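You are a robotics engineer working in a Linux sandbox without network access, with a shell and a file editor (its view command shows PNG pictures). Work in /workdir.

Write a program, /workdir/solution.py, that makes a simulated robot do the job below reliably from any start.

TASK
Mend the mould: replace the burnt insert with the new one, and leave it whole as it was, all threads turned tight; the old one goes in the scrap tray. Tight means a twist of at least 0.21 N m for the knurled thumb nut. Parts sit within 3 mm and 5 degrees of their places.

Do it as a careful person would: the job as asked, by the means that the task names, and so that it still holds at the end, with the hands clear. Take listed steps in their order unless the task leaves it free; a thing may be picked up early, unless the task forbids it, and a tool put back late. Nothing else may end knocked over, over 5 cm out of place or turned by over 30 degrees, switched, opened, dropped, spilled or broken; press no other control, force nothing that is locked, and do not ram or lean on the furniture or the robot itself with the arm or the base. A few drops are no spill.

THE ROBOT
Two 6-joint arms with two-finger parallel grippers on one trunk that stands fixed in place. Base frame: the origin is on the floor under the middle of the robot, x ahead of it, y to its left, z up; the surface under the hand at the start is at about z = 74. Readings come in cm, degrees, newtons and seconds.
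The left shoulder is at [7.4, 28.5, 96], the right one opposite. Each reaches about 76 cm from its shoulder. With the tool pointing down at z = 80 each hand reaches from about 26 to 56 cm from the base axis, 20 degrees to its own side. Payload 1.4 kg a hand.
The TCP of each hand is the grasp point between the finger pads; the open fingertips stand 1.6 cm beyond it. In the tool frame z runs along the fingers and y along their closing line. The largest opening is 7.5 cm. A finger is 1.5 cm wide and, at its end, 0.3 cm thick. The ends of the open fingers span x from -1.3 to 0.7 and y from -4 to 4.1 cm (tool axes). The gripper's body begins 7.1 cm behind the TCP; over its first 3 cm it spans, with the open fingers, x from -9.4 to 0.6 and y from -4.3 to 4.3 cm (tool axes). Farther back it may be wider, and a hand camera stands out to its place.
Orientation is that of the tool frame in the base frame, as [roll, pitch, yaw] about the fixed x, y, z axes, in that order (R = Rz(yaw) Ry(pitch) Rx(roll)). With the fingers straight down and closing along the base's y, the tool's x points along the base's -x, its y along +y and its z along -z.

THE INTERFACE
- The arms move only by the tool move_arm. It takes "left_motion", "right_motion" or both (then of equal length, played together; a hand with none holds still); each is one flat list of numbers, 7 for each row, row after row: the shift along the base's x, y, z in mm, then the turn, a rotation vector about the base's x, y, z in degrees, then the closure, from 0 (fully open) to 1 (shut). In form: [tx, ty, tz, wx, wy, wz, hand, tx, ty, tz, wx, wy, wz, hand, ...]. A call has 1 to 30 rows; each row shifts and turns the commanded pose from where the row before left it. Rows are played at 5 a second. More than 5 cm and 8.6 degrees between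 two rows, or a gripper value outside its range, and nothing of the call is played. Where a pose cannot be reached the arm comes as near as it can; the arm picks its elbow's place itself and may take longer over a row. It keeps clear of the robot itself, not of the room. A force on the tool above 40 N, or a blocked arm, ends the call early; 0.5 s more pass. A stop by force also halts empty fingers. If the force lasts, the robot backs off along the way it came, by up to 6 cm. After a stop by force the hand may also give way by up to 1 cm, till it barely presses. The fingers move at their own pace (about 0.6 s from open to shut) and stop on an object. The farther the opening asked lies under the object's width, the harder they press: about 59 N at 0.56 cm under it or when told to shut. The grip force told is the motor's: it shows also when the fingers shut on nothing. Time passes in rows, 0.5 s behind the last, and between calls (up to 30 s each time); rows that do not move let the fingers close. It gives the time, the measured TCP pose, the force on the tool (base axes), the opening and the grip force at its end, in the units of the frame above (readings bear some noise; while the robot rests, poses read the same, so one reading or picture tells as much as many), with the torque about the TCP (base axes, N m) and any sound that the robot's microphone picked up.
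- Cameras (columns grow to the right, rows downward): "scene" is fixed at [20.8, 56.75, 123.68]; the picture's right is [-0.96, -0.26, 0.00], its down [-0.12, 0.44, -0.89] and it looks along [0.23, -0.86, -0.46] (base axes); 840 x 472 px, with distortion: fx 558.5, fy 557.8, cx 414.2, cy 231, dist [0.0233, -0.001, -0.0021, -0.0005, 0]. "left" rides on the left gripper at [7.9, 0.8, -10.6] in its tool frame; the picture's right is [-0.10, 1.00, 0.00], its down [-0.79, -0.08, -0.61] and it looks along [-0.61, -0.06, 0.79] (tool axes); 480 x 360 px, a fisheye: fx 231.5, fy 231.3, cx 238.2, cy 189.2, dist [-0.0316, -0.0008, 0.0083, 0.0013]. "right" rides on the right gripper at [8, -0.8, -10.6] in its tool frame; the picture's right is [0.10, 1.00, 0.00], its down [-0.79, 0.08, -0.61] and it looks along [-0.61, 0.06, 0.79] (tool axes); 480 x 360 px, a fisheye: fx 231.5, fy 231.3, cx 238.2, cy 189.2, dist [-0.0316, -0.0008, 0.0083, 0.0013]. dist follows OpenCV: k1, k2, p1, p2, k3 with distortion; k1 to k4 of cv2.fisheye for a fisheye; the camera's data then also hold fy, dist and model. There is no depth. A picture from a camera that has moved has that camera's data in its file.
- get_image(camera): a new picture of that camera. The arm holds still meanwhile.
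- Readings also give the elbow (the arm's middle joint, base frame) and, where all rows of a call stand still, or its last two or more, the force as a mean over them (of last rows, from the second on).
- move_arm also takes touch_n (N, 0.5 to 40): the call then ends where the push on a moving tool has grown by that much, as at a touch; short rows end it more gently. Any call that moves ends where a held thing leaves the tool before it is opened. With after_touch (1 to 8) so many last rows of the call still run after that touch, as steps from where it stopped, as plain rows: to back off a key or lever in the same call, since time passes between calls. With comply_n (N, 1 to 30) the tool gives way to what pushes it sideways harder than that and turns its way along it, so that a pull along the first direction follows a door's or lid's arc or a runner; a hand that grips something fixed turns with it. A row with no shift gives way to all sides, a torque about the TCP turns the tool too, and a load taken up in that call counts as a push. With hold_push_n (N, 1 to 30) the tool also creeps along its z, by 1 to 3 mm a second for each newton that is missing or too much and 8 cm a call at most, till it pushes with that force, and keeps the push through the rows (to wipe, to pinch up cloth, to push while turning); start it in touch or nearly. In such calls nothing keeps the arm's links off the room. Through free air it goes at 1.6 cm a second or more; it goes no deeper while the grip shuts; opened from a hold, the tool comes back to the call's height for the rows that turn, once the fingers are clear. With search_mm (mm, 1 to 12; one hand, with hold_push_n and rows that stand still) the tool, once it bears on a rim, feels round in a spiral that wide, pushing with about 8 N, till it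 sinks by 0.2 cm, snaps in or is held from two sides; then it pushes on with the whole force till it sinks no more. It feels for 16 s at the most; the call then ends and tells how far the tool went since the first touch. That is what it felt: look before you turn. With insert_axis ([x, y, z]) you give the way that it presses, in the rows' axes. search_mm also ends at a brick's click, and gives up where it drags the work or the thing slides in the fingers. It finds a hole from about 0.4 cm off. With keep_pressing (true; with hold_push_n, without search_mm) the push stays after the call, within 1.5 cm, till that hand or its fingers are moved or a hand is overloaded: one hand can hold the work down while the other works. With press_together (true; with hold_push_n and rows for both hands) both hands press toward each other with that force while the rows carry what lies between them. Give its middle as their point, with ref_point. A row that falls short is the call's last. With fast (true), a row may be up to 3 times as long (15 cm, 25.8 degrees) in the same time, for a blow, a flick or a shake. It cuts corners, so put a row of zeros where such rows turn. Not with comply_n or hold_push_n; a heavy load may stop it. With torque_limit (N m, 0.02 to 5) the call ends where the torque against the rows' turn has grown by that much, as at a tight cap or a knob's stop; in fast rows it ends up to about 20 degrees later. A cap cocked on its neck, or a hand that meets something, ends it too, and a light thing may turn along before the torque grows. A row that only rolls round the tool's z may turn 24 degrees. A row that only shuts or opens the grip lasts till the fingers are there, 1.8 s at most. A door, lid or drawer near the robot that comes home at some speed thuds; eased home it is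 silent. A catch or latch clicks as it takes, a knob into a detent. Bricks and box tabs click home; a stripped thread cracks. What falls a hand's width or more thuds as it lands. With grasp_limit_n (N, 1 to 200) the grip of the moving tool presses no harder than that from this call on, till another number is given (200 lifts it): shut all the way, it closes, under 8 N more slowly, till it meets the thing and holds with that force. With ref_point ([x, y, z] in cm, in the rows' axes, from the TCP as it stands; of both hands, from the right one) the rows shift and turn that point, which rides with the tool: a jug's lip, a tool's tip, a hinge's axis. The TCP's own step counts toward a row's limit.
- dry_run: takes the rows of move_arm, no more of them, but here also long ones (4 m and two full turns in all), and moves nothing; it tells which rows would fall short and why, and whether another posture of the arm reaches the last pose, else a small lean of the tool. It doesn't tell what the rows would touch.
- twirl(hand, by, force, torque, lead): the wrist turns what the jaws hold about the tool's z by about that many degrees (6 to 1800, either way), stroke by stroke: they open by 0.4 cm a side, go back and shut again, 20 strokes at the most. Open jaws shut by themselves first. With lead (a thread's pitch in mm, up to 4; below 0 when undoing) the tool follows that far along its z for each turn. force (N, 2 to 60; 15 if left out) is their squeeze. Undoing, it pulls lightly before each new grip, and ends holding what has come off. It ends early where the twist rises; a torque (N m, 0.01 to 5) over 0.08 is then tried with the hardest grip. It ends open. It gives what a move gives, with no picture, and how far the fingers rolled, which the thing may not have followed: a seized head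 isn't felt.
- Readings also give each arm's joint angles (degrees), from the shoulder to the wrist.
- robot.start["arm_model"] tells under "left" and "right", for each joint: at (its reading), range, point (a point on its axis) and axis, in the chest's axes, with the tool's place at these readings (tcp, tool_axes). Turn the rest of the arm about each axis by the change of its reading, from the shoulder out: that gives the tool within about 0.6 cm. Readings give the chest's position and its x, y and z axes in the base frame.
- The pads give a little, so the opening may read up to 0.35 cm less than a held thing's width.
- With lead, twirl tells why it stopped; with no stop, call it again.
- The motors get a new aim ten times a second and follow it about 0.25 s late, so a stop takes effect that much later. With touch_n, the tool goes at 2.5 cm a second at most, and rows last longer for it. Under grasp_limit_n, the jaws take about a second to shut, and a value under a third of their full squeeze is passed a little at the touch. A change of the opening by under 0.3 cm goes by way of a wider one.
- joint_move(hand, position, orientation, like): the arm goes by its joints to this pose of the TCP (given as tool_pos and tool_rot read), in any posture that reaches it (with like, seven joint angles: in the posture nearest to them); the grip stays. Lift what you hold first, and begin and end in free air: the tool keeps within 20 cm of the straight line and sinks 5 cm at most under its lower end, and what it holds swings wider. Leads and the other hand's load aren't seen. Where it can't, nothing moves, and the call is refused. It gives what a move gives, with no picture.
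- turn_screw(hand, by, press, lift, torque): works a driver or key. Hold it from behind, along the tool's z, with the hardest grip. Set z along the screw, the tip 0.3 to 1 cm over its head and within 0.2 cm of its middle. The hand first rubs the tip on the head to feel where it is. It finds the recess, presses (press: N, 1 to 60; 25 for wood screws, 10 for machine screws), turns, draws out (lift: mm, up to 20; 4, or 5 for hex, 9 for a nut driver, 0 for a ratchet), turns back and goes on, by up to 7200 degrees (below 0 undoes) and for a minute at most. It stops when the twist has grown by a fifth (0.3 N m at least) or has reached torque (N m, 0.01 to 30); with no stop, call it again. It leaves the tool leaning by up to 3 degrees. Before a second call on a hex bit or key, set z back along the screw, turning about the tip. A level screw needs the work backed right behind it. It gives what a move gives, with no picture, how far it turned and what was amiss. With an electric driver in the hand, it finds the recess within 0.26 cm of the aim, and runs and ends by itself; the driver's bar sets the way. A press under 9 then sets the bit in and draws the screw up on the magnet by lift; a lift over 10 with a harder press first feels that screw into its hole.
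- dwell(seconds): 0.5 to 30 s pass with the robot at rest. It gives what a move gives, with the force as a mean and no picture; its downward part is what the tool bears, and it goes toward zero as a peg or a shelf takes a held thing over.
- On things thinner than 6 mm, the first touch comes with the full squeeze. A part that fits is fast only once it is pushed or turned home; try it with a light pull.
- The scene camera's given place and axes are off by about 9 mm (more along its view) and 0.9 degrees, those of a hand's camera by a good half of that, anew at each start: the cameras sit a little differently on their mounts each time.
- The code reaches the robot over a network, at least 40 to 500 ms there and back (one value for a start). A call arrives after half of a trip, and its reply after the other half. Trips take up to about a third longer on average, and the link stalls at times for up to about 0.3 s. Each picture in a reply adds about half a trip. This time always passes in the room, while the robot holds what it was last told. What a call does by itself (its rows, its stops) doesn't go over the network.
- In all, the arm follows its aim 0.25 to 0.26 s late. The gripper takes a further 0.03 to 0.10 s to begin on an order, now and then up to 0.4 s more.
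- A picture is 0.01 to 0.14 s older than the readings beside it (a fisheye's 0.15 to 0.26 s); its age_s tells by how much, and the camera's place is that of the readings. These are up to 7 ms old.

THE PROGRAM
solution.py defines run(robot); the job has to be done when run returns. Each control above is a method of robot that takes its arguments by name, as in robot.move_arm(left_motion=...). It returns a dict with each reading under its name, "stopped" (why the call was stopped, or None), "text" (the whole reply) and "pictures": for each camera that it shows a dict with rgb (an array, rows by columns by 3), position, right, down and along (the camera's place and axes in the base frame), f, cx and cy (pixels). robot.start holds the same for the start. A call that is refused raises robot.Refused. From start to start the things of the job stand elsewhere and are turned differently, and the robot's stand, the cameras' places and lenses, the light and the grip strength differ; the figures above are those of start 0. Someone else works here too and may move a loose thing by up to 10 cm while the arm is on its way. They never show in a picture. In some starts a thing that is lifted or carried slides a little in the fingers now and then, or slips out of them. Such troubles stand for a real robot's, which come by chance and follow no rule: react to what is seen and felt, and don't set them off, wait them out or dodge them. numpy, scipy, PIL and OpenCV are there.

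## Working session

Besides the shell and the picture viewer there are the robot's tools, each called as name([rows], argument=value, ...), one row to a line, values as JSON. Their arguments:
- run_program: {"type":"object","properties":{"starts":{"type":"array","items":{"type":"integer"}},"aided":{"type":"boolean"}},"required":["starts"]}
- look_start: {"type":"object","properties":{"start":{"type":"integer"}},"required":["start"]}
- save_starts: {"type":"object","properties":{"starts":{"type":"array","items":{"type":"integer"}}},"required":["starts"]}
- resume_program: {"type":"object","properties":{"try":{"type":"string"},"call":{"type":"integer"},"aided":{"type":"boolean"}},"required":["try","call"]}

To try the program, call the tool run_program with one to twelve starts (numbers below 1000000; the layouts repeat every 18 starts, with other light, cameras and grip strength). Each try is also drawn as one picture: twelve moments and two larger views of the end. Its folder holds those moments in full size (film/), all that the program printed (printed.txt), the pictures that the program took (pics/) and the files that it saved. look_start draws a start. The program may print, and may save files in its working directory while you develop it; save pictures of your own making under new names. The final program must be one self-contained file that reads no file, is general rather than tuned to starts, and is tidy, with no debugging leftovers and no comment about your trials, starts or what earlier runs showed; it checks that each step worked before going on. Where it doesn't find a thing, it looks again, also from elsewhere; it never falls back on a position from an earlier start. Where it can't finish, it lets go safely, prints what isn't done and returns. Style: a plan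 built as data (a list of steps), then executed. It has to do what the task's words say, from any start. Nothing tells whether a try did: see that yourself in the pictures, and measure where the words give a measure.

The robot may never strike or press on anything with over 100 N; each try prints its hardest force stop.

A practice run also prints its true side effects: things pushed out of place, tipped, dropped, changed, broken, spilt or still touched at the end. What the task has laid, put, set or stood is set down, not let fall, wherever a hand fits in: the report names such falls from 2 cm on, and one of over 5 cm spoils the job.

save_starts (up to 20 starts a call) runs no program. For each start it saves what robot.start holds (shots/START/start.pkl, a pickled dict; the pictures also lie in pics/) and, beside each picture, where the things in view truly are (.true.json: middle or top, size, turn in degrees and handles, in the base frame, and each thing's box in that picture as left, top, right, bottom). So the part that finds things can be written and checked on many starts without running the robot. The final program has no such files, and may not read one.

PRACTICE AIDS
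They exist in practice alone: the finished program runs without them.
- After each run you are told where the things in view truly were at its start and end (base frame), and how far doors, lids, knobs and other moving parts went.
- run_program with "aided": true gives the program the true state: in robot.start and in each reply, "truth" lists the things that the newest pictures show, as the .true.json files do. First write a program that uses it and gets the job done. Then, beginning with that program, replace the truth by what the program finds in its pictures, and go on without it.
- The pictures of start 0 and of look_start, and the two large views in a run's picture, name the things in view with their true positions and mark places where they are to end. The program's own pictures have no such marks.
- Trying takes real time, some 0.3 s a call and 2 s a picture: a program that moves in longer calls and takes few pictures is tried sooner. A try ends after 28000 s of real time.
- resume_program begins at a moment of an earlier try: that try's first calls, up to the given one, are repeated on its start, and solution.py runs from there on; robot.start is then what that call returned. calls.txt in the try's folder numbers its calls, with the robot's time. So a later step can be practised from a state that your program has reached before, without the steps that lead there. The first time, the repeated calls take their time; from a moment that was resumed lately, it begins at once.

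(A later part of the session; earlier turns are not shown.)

```bash
cd /workdir/dev; cat src/00*.py src/10_geometry.py src/20_vision.py | head -700
```

```text
"""Mend the strap mould: change its burnt insert for the spare and close it up again.

The cameras on the hands find the parts by their colours and outlines. The mould, which is fixed,
serves as the reference that corrects the arms' readings. Units are cm, degrees and N m.
"""
import itertools
from collections import namedtuple

import cv2
import numpy as np
from scipy.spatial.transform import Rotation

# ---------------------------------------------------------------- geometry
# A pose is a 4 x 4 matrix, a step is a shift and a rotation vector. Most helpers take stacks.

RAD = np.pi / 180


def rot(vector):
    vector = np.asarray(vector, float)
    return Rotation.from_rotvec(vector.reshape(-1, 3), degrees=True).as_matrix().reshape(vector.shape + (3,))


def rotvec(matrix):
    return Rotation.from_matrix(matrix.reshape(-1, 3, 3)).as_rotvec(degrees=True).reshape(matrix.shape[:-1])


def flipped(matrix):
    return np.swapaxes(matrix, -1, -2)


def pose(place=(0, 0, 0), axes=np.eye(3)):
    place = np.asarray(place, float)
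    result = np.zeros(np.broadcast_shapes(place.shape[:-1], axes.shape[:-2]) + (4, 4))
    result[..., :3, :3], result[..., :3, 3], result[..., 3, 3] = axes, place, 1
    return result


def shift(x=0.0, y=0.0, z=0.0):
    return pose(np.stack(np.broadcast_arrays(x, y, z), -1))


def turn(axis, degrees):
    return pose(axes=rot(np.multiply.outer(degrees, np.eye(3)[axis])))


def spin(degrees):
    return turn(2, degrees)


def inverse(frame):
    axes = flipped(frame[..., :3, :3])
    return pose(-(axes @ frame[..., :3, 3:])[..., 0], axes)


def apply(frame, points):
    moved_points = np.atleast_2d(points) @ flipped(frame[..., :3, :3]) + frame[..., None, :3, 3]
    return moved_points if np.ndim(points) > 1 else moved_points[..., 0, :]


def nudged(frame, step):
    """The frame shifted by step[:3] and turned about its own origin by step[3:], in outer axes."""
    step = np.asarray(step, float)
    return pose(frame[..., :3, 3] + step[..., :3], rot(step[..., 3:]) @ frame[..., :3, :3])


def gap(frame, goal):
    """The step that takes frame to goal."""
    return np.concatenate([goal[..., :3, 3] - frame[..., :3, 3],
                           rotvec(goal[..., :3, :3] @ flipped(frame[..., :3, :3]))], -1)


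def heading(frame):
    """The direction of a frame, by its y axis."""
    return np.degrees(np.arctan2(-frame[..., 0, 1], frame[..., 1, 1]))


def lean(frame):
    return np.degrees(np.arccos(np.clip(frame[..., 2, 2], -1, 1)))


def direction(points):
    """The direction in which points stretch farthest, from 0 to 180 degrees."""
    x, y = np.linalg.eigh(np.cov(points[:, :2].T))[1][:, 1]
    return np.degrees(np.arctan2(y, x)) % 180


def wrap(degrees):
    return (degrees + 180) % 360 - 180


def norm(vector):
    return np.linalg.norm(vector, axis=-1)


def grid(*axes):
    return np.array(list(itertools.product(*axes)), float)


def span(half, step):
    count = int(round(half / step))
    return np.arange(-count, count + 1) * step


def combined(first, second):
    """Every pose of the first stack times every pose of the second."""
    return (np.reshape(first, (-1, 1, 4, 4)) @ np.reshape(second, (1, -1, 4, 4))).reshape(-1, 4, 4)


def hand_down(yaw=0.0, tilt=0.0):
    """Tool pose with the fingers down, the camera behind them as seen along yaw, and the
    wrist leaning towards the camera by tilt."""
    return spin(yaw) @ turn(1, -np.asarray(tilt, float)) @ np.diag([-1.0, 1.0, -1.0, 1.0])
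# ---------------------------------------------------------------- pictures and edge fitting


def line(start, end, count, margin=0.1):
    """Edge samples, one row each: a point and the edge's direction."""
    start, end = np.array(start, float), np.array(end, float)
    share = np.linspace(margin, 1 - margin, count)[:, None] if count > 1 else 0.5
    points = np.atleast_2d(start + (end - start) * share)
    return np.c_[points, np.tile((end - start) / norm(end - start), (count, 1))]


def circle(centre, radius, count):
    angle = np.arange(count) * 2 * np.pi / count
    cos, sin, zero = np.cos(angle), np.sin(angle), np.zeros(count)
    return np.c_[np.c_[cos, sin, zero] * radius + centre, -sin, cos, zero]


def rectangle(x0, x1, y0, y1, z, along_x, along_y):
    corners = [(x0, y0, z), (x1, y0, z), (x1, y1, z), (x0, y1, z)]
    counts = (along_x, along_y) * 2
    return np.vstack([line(corners[i], corners[(i + 1) % 4], counts[i]) for i in range(4)])


def moved(frame, edges):
    return np.concatenate([apply(frame, edges[:, :3]), edges[:, 3:6] @ flipped(frame[..., :3, :3])], -1)


def behind(points, eye, boxes):
    """Which points are hidden from the eye by boxes (x0, x1, y0, y1, z0, z1)."""
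    boxes = np.array(boxes, float)
    way = eye - points
    way = np.where(np.abs(way) < 1e-9, 1e-9, way)[:, None]
    low = (boxes[None, :, 0::2] + 0.03 - points[:, None]) / way
    high = (boxes[None, :, 1::2] - 0.03 - points[:, None]) / way
    enter, leave = np.minimum(low, high).max(2), np.maximum(low, high).min(2)
    return ((enter < leave) & (leave > 0) & (enter < 1)).any(1)


def widened(mask, margin):
    """A mask grown by margin pixels, or shrunk if that is below 0."""
    disc = cv2.getStructuringElement(cv2.MORPH_ELLIPSE, (2 * abs(margin) + 1,) * 2)
    return (cv2.dilate if margin > 0 else cv2.erode)(mask.astype(np.uint8), disc) > 0


def colour_masks(rgb):
    """Which pixels show which material, judged against the colour of the table top."""
    red, green, blue = np.moveaxis(np.log(cv2.GaussianBlur(rgb, (0, 0), 0.8) + 4), -1, 0)
    tones = np.array([red - green, blue - green, green])
    tan = (tones[0] > 0.05) & (tones[0] < 0.45) & (tones[1] < -0.1) & (tones[1] > -0.5) & (green > 4.2)
    usual = np.median(tones[:, tan], 1) if tan.sum() > 2000 else np.array([0.17, -0.23, 5.0])
    warm, cold, light = tones - usual[:, None, None]
    masks = {"table": (np.abs(warm) < 0.07) & (np.abs(cold) < 0.08) & (light > -0.8),
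             "red": warm > 0.55, "blue": (cold > 0.45) & (warm < -0.25), "brass": (cold < -0.12) & (warm < 0.3)}
    plain = ~np.any(list(masks.values()), 0)
    return {**masks, "steel": plain & (light > -1.0) & (cold > 0.05), "soot": plain & (light < -0.45)}


class View:
    """One picture with its lens, its place in the world and the pixels that show the room."""

    def __init__(self, picture):
        self.rgb = np.asarray(picture["rgb"]).astype(np.float32)
        u, _, vt = np.linalg.svd(np.c_[picture["right"], picture["down"], picture["along"]])
        self.eye = pose(picture["position"], u @ vt)
        self.focal = np.array([picture["f"], picture.get("fy", picture["f"])], float)
        self.centre = np.array([picture["cx"], picture["cy"]], float)
        self.lens = np.r_[picture.get("dist", []), np.zeros(5)][:5]
        self.fisheye = picture.get("model") == "fisheye"
        height, width = self.rgb.shape[:2]
        self.free = np.zeros((height, width), bool)
        self.free[3:-3, 3:-3] = True
        if self.fisheye:
            rows, columns = np.mgrid[:height, :width]
            radius = np.hypot(columns - self.centre[0], rows - self.centre[1])
            black = (self.rgb.max(2) < 6) & (radius > 0.85 * self.focal[0])
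            rim = np.percentile(radius[black], 2) if black.sum() > 2000 else radius.max()
            self.free &= radius < rim - 6
        self.slopes, self.colours = {}, colour_masks(self.rgb)
        self.sure = self.hold_seen = False

    def project(self, points):
        """Pixels of points given in the camera's axes."""
        x, y, z = np.moveaxis(points, -1, 0)
        k = self.lens
        if self.fisheye:
            radius = np.hypot(x, y) + 1e-9
            angle = np.arctan2(radius, z)
            a2 = np.minimum(angle * angle, 2.0)
            scale = angle * (1 + a2 * (k[0] + a2 * (k[1] + a2 * (k[2] + a2 * k[3])))) / radius
            flat = x * scale, y * scale
        else:
            x, y = x / np.maximum(z, 1e-3), y / np.maximum(z, 1e-3)
            r2 = np.minimum(x * x + y * y, 2.0)
            scale = 1 + r2 * (k[0] + r2 * (k[1] + r2 * k[4]))
            flat = (x * scale + 2 * k[2] * x * y + k[3] * (r2 + 2 * x * x),
                    y * scale + k[2] * (r2 + 2 * y * y) + 2 * k[3] * x * y)
        return np.stack(flat, -1) * self.focal + self.centre

    def pixels(self, points):
        return self.project(apply(inverse(self.eye), points))

    def on_level(self, at, z):
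        """The points at height z that pixels show."""
        rays = np.c_[(at - self.centre) / self.focal, np.ones(len(at))]
        if self.fisheye:
            angle = norm(rays[:, :2]) + 1e-9
            angle_seen = angle.copy()
            for _ in range(5):
                angle = angle_seen / np.polyval([*self.lens[3::-1], 1], np.minimum(angle ** 2, 2.0))
            rays = np.c_[rays[:, :2] * (np.sin(angle) / angle_seen)[:, None], np.cos(angle)]
        rays = rays @ self.eye[:3, :3].T
        return self.eye[:3, 3] + rays * ((z - self.eye[2, 3]) / np.minimum(rays[:, 2], -0.05))[:, None]

    def trace(self, edges):
        """Pixels and unit normals of edge samples given in the world."""
        at = self.pixels(edges[..., :3])
        along = self.pixels(edges[..., :3] + 0.01 * edges[..., 3:6]) - at
        along /= np.linalg.norm(along, axis=-1, keepdims=True) + 1e-12
        return at, np.stack([along[..., 1], -along[..., 0]], -1)

    def lookup(self, image, at):
        limit = np.array(image.shape[1::-1]) - 1
        whole = np.clip(np.round(at), 0, limit).astype(int)
        return image[whole[..., 1], whole[..., 0]]

    def shows(self, at):
        return self.lookup(self.free, at)

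    def cover(self, pieces, margin=0):
        """The pixels of convex pieces, each given by world points."""
        mask = np.zeros(self.free.shape, np.uint8)
        for piece in pieces:
            cv2.fillConvexPoly(mask, cv2.convexHull(np.round(self.pixels(piece)).clip(-2000, 2000).astype(np.int32)), 1)
        return widened(mask, margin)

    def slope(self, blur):
        if blur not in self.slopes:
            soft = cv2.GaussianBlur(np.sqrt(self.rgb + 16) * 20, (0, 0), blur)
            self.slopes[blur] = [cv2.Sobel(soft, -1, *order) * blur / 8 for order in ((1, 0), (0, 1))]
        return self.slopes[blur]

    def support(self, edges, blur, signed=False):
        """How well whole sets of edge samples (sets x samples x 6) lie on edges of the picture."""
        scores = []
        for part in np.array_split(edges, 1 + edges[..., 0].size // 200000):
            at, normal = self.trace(part)
            dx, dy = (self.lookup(image, at) for image in self.slope(blur))
            across = dx * normal[..., :1] + dy * normal[..., 1:]
            if signed:
                value = np.tanh(across.mean(-1) / 25)
            else:
                along = dx * normal[..., 1:] - dy * normal[..., :1]
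                excess = np.linalg.norm(across, axis=-1) - np.linalg.norm(along, axis=-1)
                value = np.tanh(np.maximum(excess, 0) / 20)
            seen = self.shows(at)
            scores.append((value * seen).sum(-1) / (seen.sum(-1) + 0.15 * seen.shape[-1]))
        return np.concatenate(scores)

    def nearest_edges(self, at, normal, reach, signed=False):
        """Distance along each normal to the picture's edge there, and that edge's strength."""
        steps = np.arange(-reach - 1, reach + 1.01, 0.5)
        along = np.c_[-normal[:, 1], normal[:, 0]]
        profile = 0
        for side in (-1, 0, 1):
            spots = (at[:, None] + steps[None, :, None] * normal[:, None] + side * along[:, None])
            profile = profile + cv2.remap(self.rgb, spots.astype(np.float32), None, cv2.INTER_CUBIC) / 3
        change = profile[:, 2:] - profile[:, :-2]
        change = change.mean(2) * 1.7 if signed else np.linalg.norm(change, axis=2)
        inner = change[:, 1:-1]
        peaks = (inner >= change[:, 2:]) & (inner > change[:, :-2]) & (inner > 0)
        merit = np.sqrt(np.abs(inner)) * peaks * np.exp(-(steps[2:-2] / reach) ** 2)
        best, rows = merit.argmax(1) + 1, np.arange(len(at))
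        before, peak, after = (change[rows, best + k] for k in (-1, 0, 1))
        offset = steps[1:-1][best] + 0.25 * (before - after) / np.minimum(before - 2 * peak + after, -1e-6)
        return offset, peak * (merit.max(1) > 0)


class Fit:
    """A pose found in pictures: share is the part of the visible edge samples that agree with it."""

    def __init__(self, frame, share=0.0, count=0, spread=None):
        self.pose, self.share, self.count = frame, share, count
        self.spread = np.eye(6) * 1e4 if spread is None else spread
        self.merit = count * (2 - 1 / share) if share else -np.inf


def fit_edges(sights, start, prior, sigma, reaches=(4, 3, 2, 1.5), signed=False):
    """Pose of a body that lays its edges on those of the pictures.

    sights lists (view, function of the body's pose that gives the visible edge samples in
    body axes); prior and sigma say where the pose is expected and how surely.
    """
    frame, stiff = start, np.diag(1 / np.array(sigma, float) ** 2)
    for reach in reaches:
        matches, visible = [], 0
        for view, edges_of in sights:
            edges = edges_of(frame)
            at, normal = view.trace(moved(frame, edges))
            seen = view.shows(at)
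            if seen.any():
                offset, strength = view.nearest_edges(at[seen], normal[seen], reach, signed)
                found = strength > 6
                goal = at[seen] + offset[:, None] * normal[seen]
                matches.append((view, edges[seen][found, :3], goal[found], normal[seen][found]))
                visible += seen.sum()
        if sum(len(match[1]) for match in matches) < 8:
            return Fit(start)

        def misses(trial):
            return np.concatenate([((view.pixels(apply(trial, points)) - goal) * normal).sum(1)
                                   for view, points, goal, normal in matches])

        for _ in range(3):
            miss = misses(frame)
            slopes = np.array([(misses(trial) - miss) / 1e-3 for trial in nudged(frame, np.eye(6) * 1e-3)]).T
            weight = 1 / (1 + (miss / (0.3 * reach)) ** 2) / 0.6 ** 2
            information = slopes.T @ (slopes * weight[:, None]) + stiff
            pull = stiff @ gap(frame, prior) - slopes.T @ (miss * weight)
            frame = nudged(frame, np.linalg.solve(information, pull))
    count = int((np.abs(misses(frame)) < 0.8).sum())
    return Fit(frame, count / visible, count, np.linalg.inv(information))


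def best_poses(view, edges, poses, blur, keep, signed=False):
    """The few poses under which the edge samples get most support, unlike one another,
    each with that support."""
    if not len(edges):
        return []
    placed = moved(poses, edges)
    support, chosen = view.support(placed, blur, signed), []
    for index in np.argsort(-support)[:60 * keep]:
        at = view.pixels(placed[index, :, :3])
        if all(norm(at - other).mean() > 2.5 * blur for other, _ in chosen):
            chosen.append((at, index))
        if len(chosen) == keep:
            break
    return [(support[index], poses[index]) for _, index in chosen]cat: 'src/00*.py': No such file or directory
```

```bash
cd /workdir/dev; cat src/30_shapes.py src/40_arm.py
```

```text
# ---------------------------------------------------------------- shapes of the parts and the hand
# Each part's origin lies in the middle of its underside, z up. The mould's y runs along its
# bar; an insert's x points from its body to its heel. Heights count from the table.

TABLE_Z, FULL_OPENING = 74.0, 7.5
SEAT_Z, BLOCK_Z, BAR_Z, NUT_Z, STUD_TIP_Z = 2.0, 4.0, 4.27, 5.07, 6.12
STUD_Y, POCKET_X, POCKET_Y = 12.8, 3.1, 7.5
NUT_RADIUS, NUT_HEIGHT, NUT_COLLAR = 1.42, 2.11, 0.76
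PITCH, THREAD_LENGTH = 0.125, 0.76
PINCH, ALL_ROUND = shift(0.15, 0, -0.85), np.arange(-180, 180, 6)


class Shape:
    """Edges that show in pictures and boxes that fill the body. rounds are cylinders about its z,
    each as radius, bottom and top."""

    def __init__(self, edges, boxes, rounds=()):
        self.edges, self.boxes, self.rounds = np.vstack(edges), np.array(boxes, float), rounds
        self.pieces = np.array([grid(x, y, box[4:]) for box in self.boxes
                                for x in self.cuts(*box[:2]) for y in self.cuts(*box[2:4])])
        self.points = np.unique(self.pieces.reshape(-1, 3), axis=0)
        self.middle = (self.points.min(0) + self.points.max(0)) / 2
        self.extent = np.ptp(self.points, axis=0)
        inside = grid(*[(0.12, 0.5, 0.88)] * 3)
        self.filling = np.vstack([piece[0] + inside * (piece[-1] - piece[0]) for piece in self.pieces])

    @staticmethod
    def cuts(low, high):
        marks = np.linspace(low, high, int(np.ceil((high - low) / 4)) + 1)
        return list(zip(marks, marks[1:]))

    def visible(self, frame, eye, others=()):
        """Edge samples that neither the body nor the other things hide from the eye."""
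        edges, own_eye = self.edges, apply(inverse(frame), eye)
        for radius, bottom, top in self.rounds:
            if norm(own_eye[:2]) > 0.3 * norm(own_eye):
                for side in (-1, 1):
                    angle = np.arctan2(own_eye[1], own_eye[0]) + side * np.arccos(radius / norm(own_eye[:2]))
                    x, y = radius * np.cos(angle), radius * np.sin(angle)
                    edges = np.vstack([edges, line((x, y, bottom), (x, y, top), int(3 * (top - bottom)), 0.2)])
        edges = edges[~behind(edges[:, :3], own_eye, self.boxes)]
        return edges[~hidden(apply(frame, edges[:, :3]), eye, others)]

    def grounded(self, frames, level=TABLE_Z):
        """The frames, raised or lowered so that the body's lowest point is at a level."""
        return shift(z=level - apply(frames, self.points)[..., 2].min(-1)) @ frames


class Part(Shape):
    """A shape that is handled.

    weight is in N, widths are those between jaws that close along its x, y and z, and alike are
    the turns that leave it as it is. grips are tool poses for when it stands upright; odd_grips
    (a stack for each closing line) serve when it has fallen. falls are the ways it may then lie,
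    and stages those in which it can be let go to get it upright again, the best first.
    """

    def __init__(self, shape, weight, widths, alike, grips, odd_grips, falls, stages):
        super().__init__(*shape)
        self.weight, self.widths, self.alike = weight, widths, spin(np.array(alike, float))
        self.grips, self.odd_grips, self.falls, self.stages = grips, odd_grips, falls, stages

    def width(self, grip):
        return self.widths[np.abs(grip[:3, 1]).argmax()]


def hidden(points, eye, things):
    """Which points of the world the things hide from the eye."""
    result = np.zeros(len(points), bool)
    for thing in things:
        back = inverse(thing.pose)
        result |= behind(apply(back, points), apply(back, eye), thing.shape.boxes)
    return result


def grips_round(centre, yaws, tilts, distance=0.0):
    """Tool poses that pinch a part at some distance from a centre, coming from many directions."""
    return shift(*centre) @ hand_down(*grid(yaws, tilts).T) @ shift(z=-distance) @ PINCH


def tipped(*turns):
    """Poses turned by each (x, y) in degrees: first about y, then about x."""
    about_x, about_y = np.array(turns, float).T
    return turn(0, about_x) @ turn(1, about_y)


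def insert_shape(marks):
    edges = [rectangle(-2.3, 1.3, -1.61, 1.61, 4.0, 6, 6), line((2.3, -1.6, 2.27), (2.3, 1.6, 2.27), 5),
             rectangle(-2.3, 2.3, -1.6, 1.6, 0.0, 4, 3)]
    for y in (-1.6, 1.6):
        edges += [line((1.3, y, 2.27), (2.3, y, 2.27), 2, 0.3), line((-2.3, y, 0), (-2.3, y, 4), 4, 0.15),
                  line((1.3, y, 2.27), (1.3, y, 4), 2, 0.3), line((2.3, y, 0), (2.3, y, 2.27), 2, 0.3)]
    if marks:
        edges += [circle((-1.19, 0, 4.0), 0.57, 10), rectangle(-0.21, 0.9, -1.19, 1.19, 4.0, 1, 4)]
    boxes = [(-2.3, 1.3, -1.6, 1.6, 0, 4.0), (1.2, 2.3, -1.6, 1.6, 0, 2.27)]
    ways = np.array([(1, 0), (-1, 0), (0, 1), (0, -1)])
    return Part((edges, boxes), 3.9, (4.6, 3.2, 4.0), [0],
                grips_round((-0.45, 0, 2.0), (0, 180), np.arange(-16, 45, 6), 1.2),
                [grips_round((-0.45, 0, 2.0), (0, 180), ALL_ROUND, 0.8), grips_round((0, 0, 1.5), (90, -90), ALL_ROUND)],
                tipped(*90 * ways, (180, 0)),
                [tipped((0, 0)), tipped(*10 * ways), tipped(*20 * ways), tipped(*90 * ways), tipped(*108 * ways)])


def mould_shape():
    edges = [rectangle(-7.4, 7.4, -15.18, 15.18, 1.95, 14, 28), rectangle(-5.89, 5.89, -11.2, 11.2, BLOCK_Z, 14, 22)]
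    boxes = [(-7.4, 7.4, -15.18, 15.18, 0, 1.95), (-5.89, 5.89, -11.2, 11.2, 0, BLOCK_Z), (7.4, 9.6, -9, 9, 0, 1.7)]
    for end in (-1, 1):
        edges.append(line((-2, end * 14.77, BAR_Z), (2, end * 14.77, BAR_Z), 4))
        boxes += [(-2, 2, *sorted((end * 11.2, end * 14.77)), 0, BAR_Z),
                  (-0.4, 0.4, end * STUD_Y - 0.4, end * STUD_Y + 0.4, 0, STUD_TIP_Z)]
        for side in (-1, 1):
            edges += [circle((side * 5.8, end * 13.5, 2.56), 0.22, 6),
                      line((side * 2, end * 11.2, BAR_Z), (side * 2, end * 14.77, BAR_Z), 4)]
    return Shape(edges, boxes)


def nut_shape():
    edges = [circle((0, 0, NUT_HEIGHT), NUT_RADIUS, 32), circle((0, 0, NUT_HEIGHT), 0.43, 12),
             circle((0, 0, NUT_COLLAR), NUT_RADIUS, 32), circle((0, 0, 0), 0.8, 14), circle((0, 0, 0), 0.43, 8)]
    boxes = [(-x, x, -y, y, NUT_COLLAR, NUT_HEIGHT) for x, y in ((1.36, 0.5), (1.03, 1.03), (0.5, 1.36))]
    boxes += [(-x, x, -y, y, 0, NUT_COLLAR) for x, y in ((0.72, 0.4), (0.4, 0.72))]
    rounds = [(NUT_RADIUS, NUT_COLLAR, NUT_HEIGHT), (0.8, 0, NUT_COLLAR)]
    return Part((edges, boxes, rounds), 0.7, (2.8, 2.8, NUT_HEIGHT), wrap(np.arange(0, 360, 15)),
                grips_round((0, 0, NUT_HEIGHT - 0.65), [0], (10, 15, 20, 25, 30)),
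                [np.vstack([grips_round((0, 0, z), [0], ALL_ROUND) for z in (1.45, 0.95)])],
                tipped((0, 47), (0, 90), (0, 135), (0, 180)),
                [tipped((0, 0))] + [tipped((0, angle), (0, -angle)) for angle in (10, 18, 90, 104)])


def bar_shape():
    edges = [rectangle(-1.65, 1.65, -14.6, 14.6, 0.8, 8, 26), rectangle(-1.65, 1.65, -14.6, 14.6, 0, 6, 16),
             rectangle(-0.58, 0.58, -8.44, 8.44, 4.0, 7, 16)]
    for end in (-1, 1):
        edges += [line((-0.58, end * 8.44, 0.8), (0.58, end * 8.44, 0.8), 7), circle((0, end * STUD_Y, 0.8), 0.5, 10)]
        edges += [line((x, end * 8.44, 0.8), (x, end * 8.44, 4.0), 3, 0.25) for x in (-0.58, 0.58)]
    boxes = [(-1.65, 1.65, -14.6, 14.6, 0, 0.8), (-0.58, 0.58, -8.44, 8.44, 0, 4.0)]
    flange = shift(-1.45, 0, 0.4) @ turn(1, -90) @ grips_round((0, 0, 0), (90, -90), (0, 10))
    return Part((edges, boxes), 3.9, (1.16, 29.2, 0.8), (0, 180),
                grips_round((0, 0, 2.95), (90, -90), (-4, 2, 8, 14, 20)),
                [grips_round((0, 0, 2.95), (90, -90), np.arange(-16, 33, 8)), flange],
                tipped(*grid((0, 7, -7), (0, 25, -25, 50, -50, 80, -80, 108, -108))),
                [tipped((0, 0))] + [tipped((0, angle), (0, -angle)) for angle in (25, 35, 43)])


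def tray_shape():
    sides = [moved(spin(angle), line((-6, 6, z), (6, 6, z), 12, 0.14)) for angle in (0, 90, 180, 270) for z in (0.2, 3)]
    return Shape(sides, [(-6, 6, -6, 6, 0, 0.4), (-6, -5.7, -6, 6, 0, 3), (5.7, 6, -6, 6, 0, 3),
                         (-6, 6, -6, -5.7, 0, 3), (-6, 6, 5.7, 6, 0, 3)])


MOULD, BAR, NUT, TRAY = mould_shape(), bar_shape(), nut_shape(), tray_shape()
INSERT, BURNT = insert_shape(True), insert_shape(False)
HOSE_NIPPLES = np.array([grid((7.4, 9.8), (y - 1.2, y + 1.2), (0, 2)) for y in (-6, 6)])
POCKETS = [shift(side * POCKET_X, row * POCKET_Y, SEAT_Z) @ spin(0 if side < 0 else 180)
           for side in (-1, 1) for row in (-1, 0, 1)]
STAND = Shape([np.zeros((0, 6))], [(-10, 16, -46, 46, 0, 13)])

# Outlines of the right hand's shut fingers in tool axes: the side that the finger opens to,
# the corners, and the samples between them. The left hand is the mirror image.
FINGER_OUTLINES = [
    (-1, [(0.34, -2.52, -6.43), (0.61, -2.36, -5.01), (0.67, -0.72, -1.23), (0.60, -0.26, 1.53),
          (0.58, -0.02, 1.71), (-0.71, 0.06, 1.38), (-4.35, -0.15, -2.93)], [6, 10, 8, 1, 3, 14]),
    (1, [(-4.40, 0.17, -3.11), (-0.68, 0.01, 1.46), (0.59, 0.06, 1.60), (0.63, 0.30, 1.55),
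         (0.65, 0.78, -1.17), (0.66, 2.53, -5.39), (0.62, 2.55, -5.90)], [14, 3, 1, 8, 10, 3]),
    (-1, [(0.66, 1.0, -6.36), (0.68, 3.2, -6.37)], [8]),
]
FINGER_PIECES = [
    [(0.65, 0, 1.6), (0.65, 0.3, 1.6), (-0.7, 0, 1.5), (-0.7, 0.3, 1.5),
     (0.65, 0, -1.2), (0.65, 0.78, -1.2), (-2.9, 0, -1.2), (-2.9, 0.4, -1.2)],
    [(0.65, 0, -1.2), (0.65, 0.78, -1.2), (-2.9, 0, -1.2), (0.65, 2.55, -5.2),
     (-7.0, 0, -5.4), (0.65, 0, -7.2), (0.65, 2.55, -7.2), (-7.0, 2.55, -7.2)],
]


def finger_edges(side, width):
    edges = []
    for way, corners, counts in FINGER_OUTLINES:
        corners = np.array(corners) + (0, way * width / 2, 0)
        for start, end, count in zip(corners, corners[1:], counts):
            edges.append(line(start, end, count, 0.15 if count > 3 else 0.3))
    edges = np.vstack(edges if width > 7 else edges[:-1])
    return edges * (1, -1, 1, -1, 1, -1) if side == "left" else edges


def gripper_pieces(side, width):
    """Convex pieces, as points in tool axes, that cover what the hand's camera sees of the hand."""
    mirror = (1, -1 if side == "left" else 1, 1)
    pieces = [(np.array(piece) + (0, width / 2, 0)) * (1, way, 1) for piece in FINGER_PIECES for way in (-1, 1)]
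    pieces.append(grid((0.7, -1), np.linspace(-2.5, 3.7, 5) - width / 2, (-6.35, -8)))
    pieces += [grid((0.7, -4), (y, y + 2.2), (-7.5, -12)) for y in (-4.4, -2.2, 0, 2.2)]
    return [piece * mirror for piece in pieces]


def hand_points(width):
    """Points in tool axes that cover the fingers, the gripper's body and the camera."""
    near = [(0.65, 0.3, 1.6), (0.65, 0.8, -1.2), (0.65, 2.5, -5.3)]
    far = [(0.65, 0.3, 1.6), (-0.7, 0.3, 1.5), (-4.4, 0.5, -3.0), (-9.4, 0.5, -5.6)]
    finger = np.vstack([np.linspace(a, b, 6) for edge in (near, far) for a, b in zip(edge, edge[1:])])
    finger = np.vstack([finger + (0, width / 2, 0), finger[-18:-6] * (1, 0, 1) + (0, width / 2, 0)])
    body = grid(np.linspace(-9.4, 0.7, 5), np.linspace(-4.4, 4.4, 5), [-7.0])
    wrist = grid((-11, 0), (-4.5, 4.5), (-14, -21, -28))
    camera = grid((7.2, 9, 10.7), (-2.2, 0, 2.2), [-9.8])
    return np.vstack([finger, finger * (1, -1, 1), body, wrist, camera])


def find_camera_mount(side, shots):
    """The camera's pose in tool axes, from pictures (view, jaw opening) of the fingers.
    Each view comes with its eye at the nominal mount."""
    nominal = shots[0][0].eye
    for view, _ in shots:
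        view.eye = np.eye(4)
    guess = inverse(nominal)
    steps = grid(*[span(1.2, 0.15)] * 3, [0], [0], [0])
    view, width = shots[0]
    start = best_poses(view, finger_edges(side, width), nudged(guess, steps), 1.5, 1, signed=True)[0][1]
    sights = [(view, lambda _, width=width: finger_edges(side, width)) for view, width in shots]
    fit = fit_edges(sights, start, guess, [0.5] * 3 + [0.35] * 3, signed=True)
    fit.pose = inverse(fit.pose)
    return fit
# ---------------------------------------------------------------- the arms


class Trouble(Exception):
    """A step did not work out."""


class Link:
    """The robot and its latest readings."""

    def __init__(self, robot):
        self.robot, self.reply = robot, robot.start

    def call(self, control, **arguments):
        try:
            reply = getattr(self.robot, control)(**arguments)
        except self.robot.Refused as refusal:
            raise Trouble(f"{control} was refused: {refusal}") from refusal
        if "left_tool_pos" in reply:
            self.reply = reply
        return reply

    def view(self, camera):
        return View(self.call("get_image", camera=camera)["pictures"][camera])


class Chain:
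    """An arm's kinematics as its motors tell them, and the stiffness of its joints in N m a radian."""

    STIFFNESS = np.array([80, 80, 90, 12, 12, 12])

    def __init__(self, start, side):
        model = start["arm_model"][side]
        chest = pose(start["chest position"], np.array(start["chest axes"]).T)
        self.used = [i for i, axis in enumerate(model["axis"]) if norm(axis) > 0.5]
        self.zero = np.array(model["at"])[self.used]
        self.low, self.high = (np.array(model["range"])[self.used] + (2.5, -2.5)).T
        self.low[2] = max(self.low[2], 20)  # a straighter elbow swings wide at the least change
        self.points = apply(chest, np.array(model["point"])[self.used])
        self.axes = np.array([chest[:3, :3] @ model["axis"][i] / norm(model["axis"][i]) for i in self.used])
        self.tool = chest @ pose(model["tcp"], Rotation.from_matrix(np.array(model["tool_axes"]).T).as_matrix())

    def forward(self, joints):
        """The tool's pose, and its change per degree of each joint."""
        turns = rot(self.axes * (joints - self.zero)[..., None])
        links = pose(self.points - (turns @ self.points[..., None])[..., 0], turns)
        frames = np.stack(list(itertools.accumulate(np.moveaxis(links, -3, 0), np.matmul)), -3)
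        axes = (frames[..., :3, :3] @ self.axes[..., None])[..., 0]
        points = (frames[..., :3, :3] @ self.points[..., None])[..., 0] + frames[..., :3, 3]
        tool = frames[..., -1, :, :] @ self.tool
        return tool, flipped(np.concatenate([np.cross(axes, tool[..., None, :3, 3] - points) * RAD, axes], -1))

    def yielding(self, joints, point):
        """For an upward newton at a point in tool axes: the degrees that each joint gives way,
        and the cm that this point rises."""
        tools, slopes = self.forward(joints)
        lever = np.cross(tools[:, :3, :3] @ point, (0, 0, RAD))
        rise = slopes[:, 2] + (lever[..., None] * slopes[:, 3:]).sum(1)
        give = rise / (100 * RAD ** 2 * self.STIFFNESS)
        return give, (give * rise).sum(1, keepdims=True)

    def bearing(self, frame):
        """The direction from the shoulder to a frame's origin."""
        return np.degrees(np.arctan2(frame[..., 1, 3] - self.points[0, 1], frame[..., 0, 3] - self.points[0, 0]))

    def roll(self, frame):
        return wrap(heading(frame) - self.bearing(frame))

    def solve(self, goals, seeds=None):
        """Joint angles for a stack of tool poses, or as near as the joints allow, and which poses
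        they reach."""
        if seeds is None:
            seeds = np.tile([0.0, 45, 70, 55, 90, 0], (len(goals), 1))
            seeds[:, [0, 5]] = np.c_[self.bearing(goals), self.roll(goals)] * np.sign(self.axes[[0, 5], 2])
        joints, weight = np.clip(seeds, self.low, self.high), np.array([1, 1, 1, 0.3, 0.3, 0.3])
        unsolved = np.arange(len(goals))
        for _ in range(14):
            tools, slopes = self.forward(joints[unsolved])
            miss = gap(tools, goals[unsolved]) * weight
            off = norm(miss) > 0.01
            unsolved, miss, slopes = unsolved[off], miss[off], slopes[off] * weight[:, None]
            if not off.any():
                break
            pull, now = (flipped(slopes) @ miss[..., None])[..., 0], joints[unsolved]
            movable = ~((now <= self.low) & (pull < 0) | (now >= self.high) & (pull > 0))
            slopes = slopes * movable[:, None]
            step = np.linalg.solve(flipped(slopes) @ slopes + 1e-4 * np.eye(6), (pull * movable)[..., None])[..., 0]
            step *= np.minimum(1, 25 / (np.abs(step).max(1, keepdims=True) + 1e-9))
            joints[unsolved] = np.clip(now + step, self.low, self.high)
        return joints, ~np.isin(np.arange(len(goals)), unsolved)


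class Misreading:
    """How far the tool truly lies from its reading: a Gaussian process over the arm's postures,
    learnt from sightings of the mould."""

    SMOOTH = np.diag([0.15] * 3 + [0.25] * 3) ** 2
    PLAY = np.diag([0.08, 0.14, 0.06, 0.15, 0.15, 0.2]) ** 2

    def __init__(self, chain):
        self.chain, self.seen = chain, []
        self.tilting = np.linalg.inv(chain.forward(np.array([0, 35, 80, 60, 90, 0]))[1])[:, 3:]
        self.postures = self.weights = self.trend = None

    def features(self, joints):
        """The errors that offset joints, a tilted wrist, a bent hand or a misjudged mould would give."""
        tools, slopes = self.chain.forward(joints)
        in_tool = np.zeros_like(slopes)
        in_tool[:, :3, :3], in_tool[:, 3:, 3:] = 0.1 * tools[:, :3, :3], 0.3 * tools[:, :3, :3]
        fixed = np.broadcast_to(np.diag([0.8] * 3 + [1.5] * 3), slopes.shape)
        swivel = np.c_[np.cross((0, 0, RAD), tools[:, :3, 3] - (45, 0, 0)), np.tile((0, 0, 1), (len(tools), 1))]
        return np.concatenate([slopes * 0.7, slopes @ self.tilting * 2.0, in_tool, fixed, 3 * swivel[..., None]], -1)

    def likeness(self, joints, scale):
        return np.exp(-(norm(joints[:, None] - self.postures) / scale) ** 2)

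    def learn(self, joints, error, spread):
        self.seen = [entry for entry in self.seen if norm(entry[0] - joints) > 5][-50:] + [(joints, error, spread)]
        self.postures = np.array([entry[0] for entry in self.seen])
        features = self.features(self.postures).reshape(6 * len(self.seen), -1)
        matrix = features @ features.T + np.kron(self.likeness(self.postures, 40), self.SMOOTH)
        for i, entry in enumerate(self.seen):
            matrix[6 * i:6 * i + 6, 6 * i:6 * i + 6] += entry[2] + self.PLAY
        weights = np.linalg.solve(matrix, np.concatenate([entry[1] for entry in self.seen]))
        self.weights, self.trend = weights.reshape(-1, 6), features.T @ weights

    def at(self, joints):
        if not self.seen:
            return np.zeros_like(joints)
        play = self.likeness(joints, 25)[:, -1:] * (self.PLAY @ self.weights[-1])
        return self.features(joints) @ self.trend + self.likeness(joints, 40) @ self.weights @ self.SMOOTH + play


class Arm:
    """One arm, moved in true poses.

    aim is its commanded pose, which is only roughly known while adrift, and lead is how far that
    must lie beyond what the model of its soft joints says. load is the thing in its hand; grasp
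    is that thing's pose in tool axes as it was gripped or last slid, and hold as it was last seen.
    """

    def __init__(self, link, side):
        self.link, self.side = link, side
        self.outward = 1 if side == "left" else -1
        self.chain = Chain(link.robot.start, side)
        self.misreading = Misreading(self.chain)
        self.mount = inverse(self.reading) @ View(link.robot.start["pictures"][side]).eye
        self.aim, self.adrift, self.opening = self.reading, False, min(self.width, FULL_OPENING)
        self.carry(None)

    def carry(self, thing, grip=PINCH):
        """Note what the fingers hold now. They have drawn it to their middle and squared it."""
        if thing:
            miss = gap(np.eye(4), inverse(thing.pose @ grip) @ self.tool)
            grip = grip @ nudged(np.eye(4), miss * (1, 0, 1, 0, 1, 0))
        self.load, self.lead, self.slid = thing, np.zeros(6), False
        self.hold = self.grasp = inverse(grip)

    @property
    def outline(self):
        """Points in tool axes that cover the hand and its load."""
        points = hand_points(max(self.opening, self.width))
        return np.vstack([points, apply(self.hold, self.load.shape.points)]) if self.load else points

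    @property
    def load_width(self):
        return self.load.shape.width(inverse(self.grasp))

    def height_over(self, goal):
        return gap(goal, self.tool @ self.hold)[2]

    def read(self, name):
        return np.array(self.link.reply[f"{self.side}_{name}"], float)

    @property
    def reading(self):
        return pose(self.read("tool_pos"), Rotation.from_euler("xyz", self.read("tool_rot"), degrees=True).as_matrix())

    @property
    def joints(self):
        return self.read("joint angles")[self.chain.used]

    @property
    def width(self):
        return float(self.read("width"))

    @property
    def twist(self):
        """The torque that the hand meets as it turns something clockwise, seen from above."""
        return self.read("wrist_torque")[2]

    @property
    def tool(self):
        return nudged(self.reading, self.misreading.at(self.joints[None])[0])

    def strain(self, goals):
        """How near true poses take the arm to its joints' limits or to being stretched; infinite
        for those that it cannot reach."""
        joints = self.chain.solve(goals)[0]
        joints, reached = self.chain.solve(nudged(goals, -self.misreading.at(joints)), joints)
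        slack, bend = np.minimum(joints - self.chain.low, self.chain.high - joints).min(1), joints[:, 2]
        strain = np.maximum(7 - slack, 0) + np.maximum(55 - bend, 0) ** 2 / 25
        return np.where(reached & (slack > 0.5) & (bend > 24), strain, np.inf)

    def aims(self, goals, press=0.0):
        """The commands that bring the tool with its load to true poses, or as near as the joints
        allow. With press it also pushes straight down, so that it would sink that far if it could."""
        goals = np.reshape(goals, (-1, 4, 4))
        joints = self.chain.solve(goals)[0]
        for _ in range(2):
            joints = self.chain.solve(nudged(goals, -self.misreading.at(joints)), joints)[0]
        miss = gap(nudged(self.chain.forward(joints)[0], self.misreading.at(joints)), goals)
        if norm(miss[:, :3]).max() > 8 or norm(miss[:, 3:]).max() > 25:
            raise Trouble(f"the way leads out of the {self.side} arm's reach")
        centre, weight = (self.load.shape.middle, self.load.shape.weight) if self.load else (np.zeros(3), 0)
        give, rise = self.chain.yielding(joints, apply(self.hold, centre))
        return self.feasible(nudged(self.chain.forward(joints + give * (weight - press / rise))[0], self.lead), joints)

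    def feasible(self, aims, seeds):
        return self.chain.forward(self.chain.solve(aims, seeds)[0])[0]

    def circling(self, aims, radius, rows, per_turn=4):
        """Aims on a rocking spiral that winds in from radius to nothing. It shakes the joints loose
        from their friction, and works a load into its place."""
        angle, size = np.arange(rows + 1) * 2 * np.pi / per_turn, np.linspace(radius, 0, rows + 1)
        rocking = min(5, 50 / self.load.shape.extent.max()) if self.load else 5
        x, y = size * np.cos(angle), size * np.sin(angle)
        return nudged(aims, np.c_[x, y, 0 * x, rocking * y, -rocking * x, rocking * size * np.cos(0.7 * angle)])

    def view(self):
        """A picture from the hand's camera, placed in the world, with the gripper masked out."""
        view, tool = self.link.view(self.side), self.tool
        view.eye = tool @ self.mount
        view.free &= ~view.cover([apply(tool, piece) for piece in gripper_pieces(self.side, self.width)], 1)
        return view

    def calibrate(self):
        """Find the camera's place on the hand from the outline of the fingers."""
        shots = []
        for width in (3.0, FULL_OPENING):
            self.play([width])
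            view = self.link.view(self.side)
            view.eye = inverse(self.reading) @ view.eye
            shots.insert(0, (view, self.width))
        fit = find_camera_mount(self.side, shots)
        if fit.share > 0.7:
            self.mount = fit.pose
        return fit.share > 0.7

    def play(self, aims, pace=3.0, twist=8.0, **options):
        """Command the aims one after the other, in rows of at most pace cm and twist degrees.
        A number among them is a new opening of the jaws. Tells why the arm stopped early, or None."""
        rows, passed = [], [self.aim]
        for aim in aims:
            if np.isscalar(aim):
                self.opening, aim = float(np.clip(aim, 0, FULL_OPENING)), passed[-1]
            way = gap(passed[-1], aim)
            for left in range(int(np.ceil(max(norm(way[:3]) / pace, norm(way[3:]) / twist, 1))), 0, -1):
                step = np.round(gap(passed[-1], aim) / left, 2)  # the robot keeps no more digits
                passed.append(nudged(passed[-1], step))
                rows.append(np.r_[step[:3] * 10, step[3:], 1 - self.opening / FULL_OPENING])
        for first in range(0, len(rows), 30):
            motion = {f"{self.side}_motion": np.concatenate(rows[first:first + 30]).tolist()}
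            reply = self.link.call("move_arm", **motion, **options)
            if reply["stopped"] or "out of reach" in reply["text"]:
                self.link.call("dwell", seconds=1.0)
                self.aim, self.adrift = self.reading, True
                return reply["stopped"] or "could not reach its goal"
            self.aim = passed[min(first + 30, len(rows))]
        return None

    def move(self, aims, pace=3.0, twist=8.0, **options):
        """Play aims where nothing should stop the arm or take its load."""
        stopped = self.play(aims, pace, twist, **options)
        if self.load and self.width < self.load_width - 0.5:
            lost = self.load
            lost.pose = self.tool @ self.hold
            lost.doubt()
            self.carry(None)
            raise Trouble(f"the {lost.name} slipped out of the fingers")
        if stopped:
            raise Trouble(f"the {self.side} arm {stopped}")

    def shifted(self, aim, step):
        """The aim, moved in the world by a step as far as the arm can follow."""
        return self.feasible((step @ aim)[None], self.joints[None])[0]

    def regain(self):
        """Find the commanded pose again after a stop, in free air."""
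        if self.adrift:
            self.move(self.circling(self.aim, 0.3, 10), 1.5)
            self.lead, self.adrift = np.zeros(6), False
            self.aim = self.aims(self.tool)[0]

    def settle(self, goal, within=0.1):
        """Come to a true pose in free air."""
        for _ in range(3):
            self.move(self.circling(self.aims(goal), 0.3, 10), 1.5)
            miss = gap(self.tool, goal)
            self.lead = np.clip(self.lead + 0.5 * miss, -1, 1)
            if norm(miss[:2]) < within and abs(miss[2]) < 2 * within and norm(miss[3:]) < 5 * within:
                break
```

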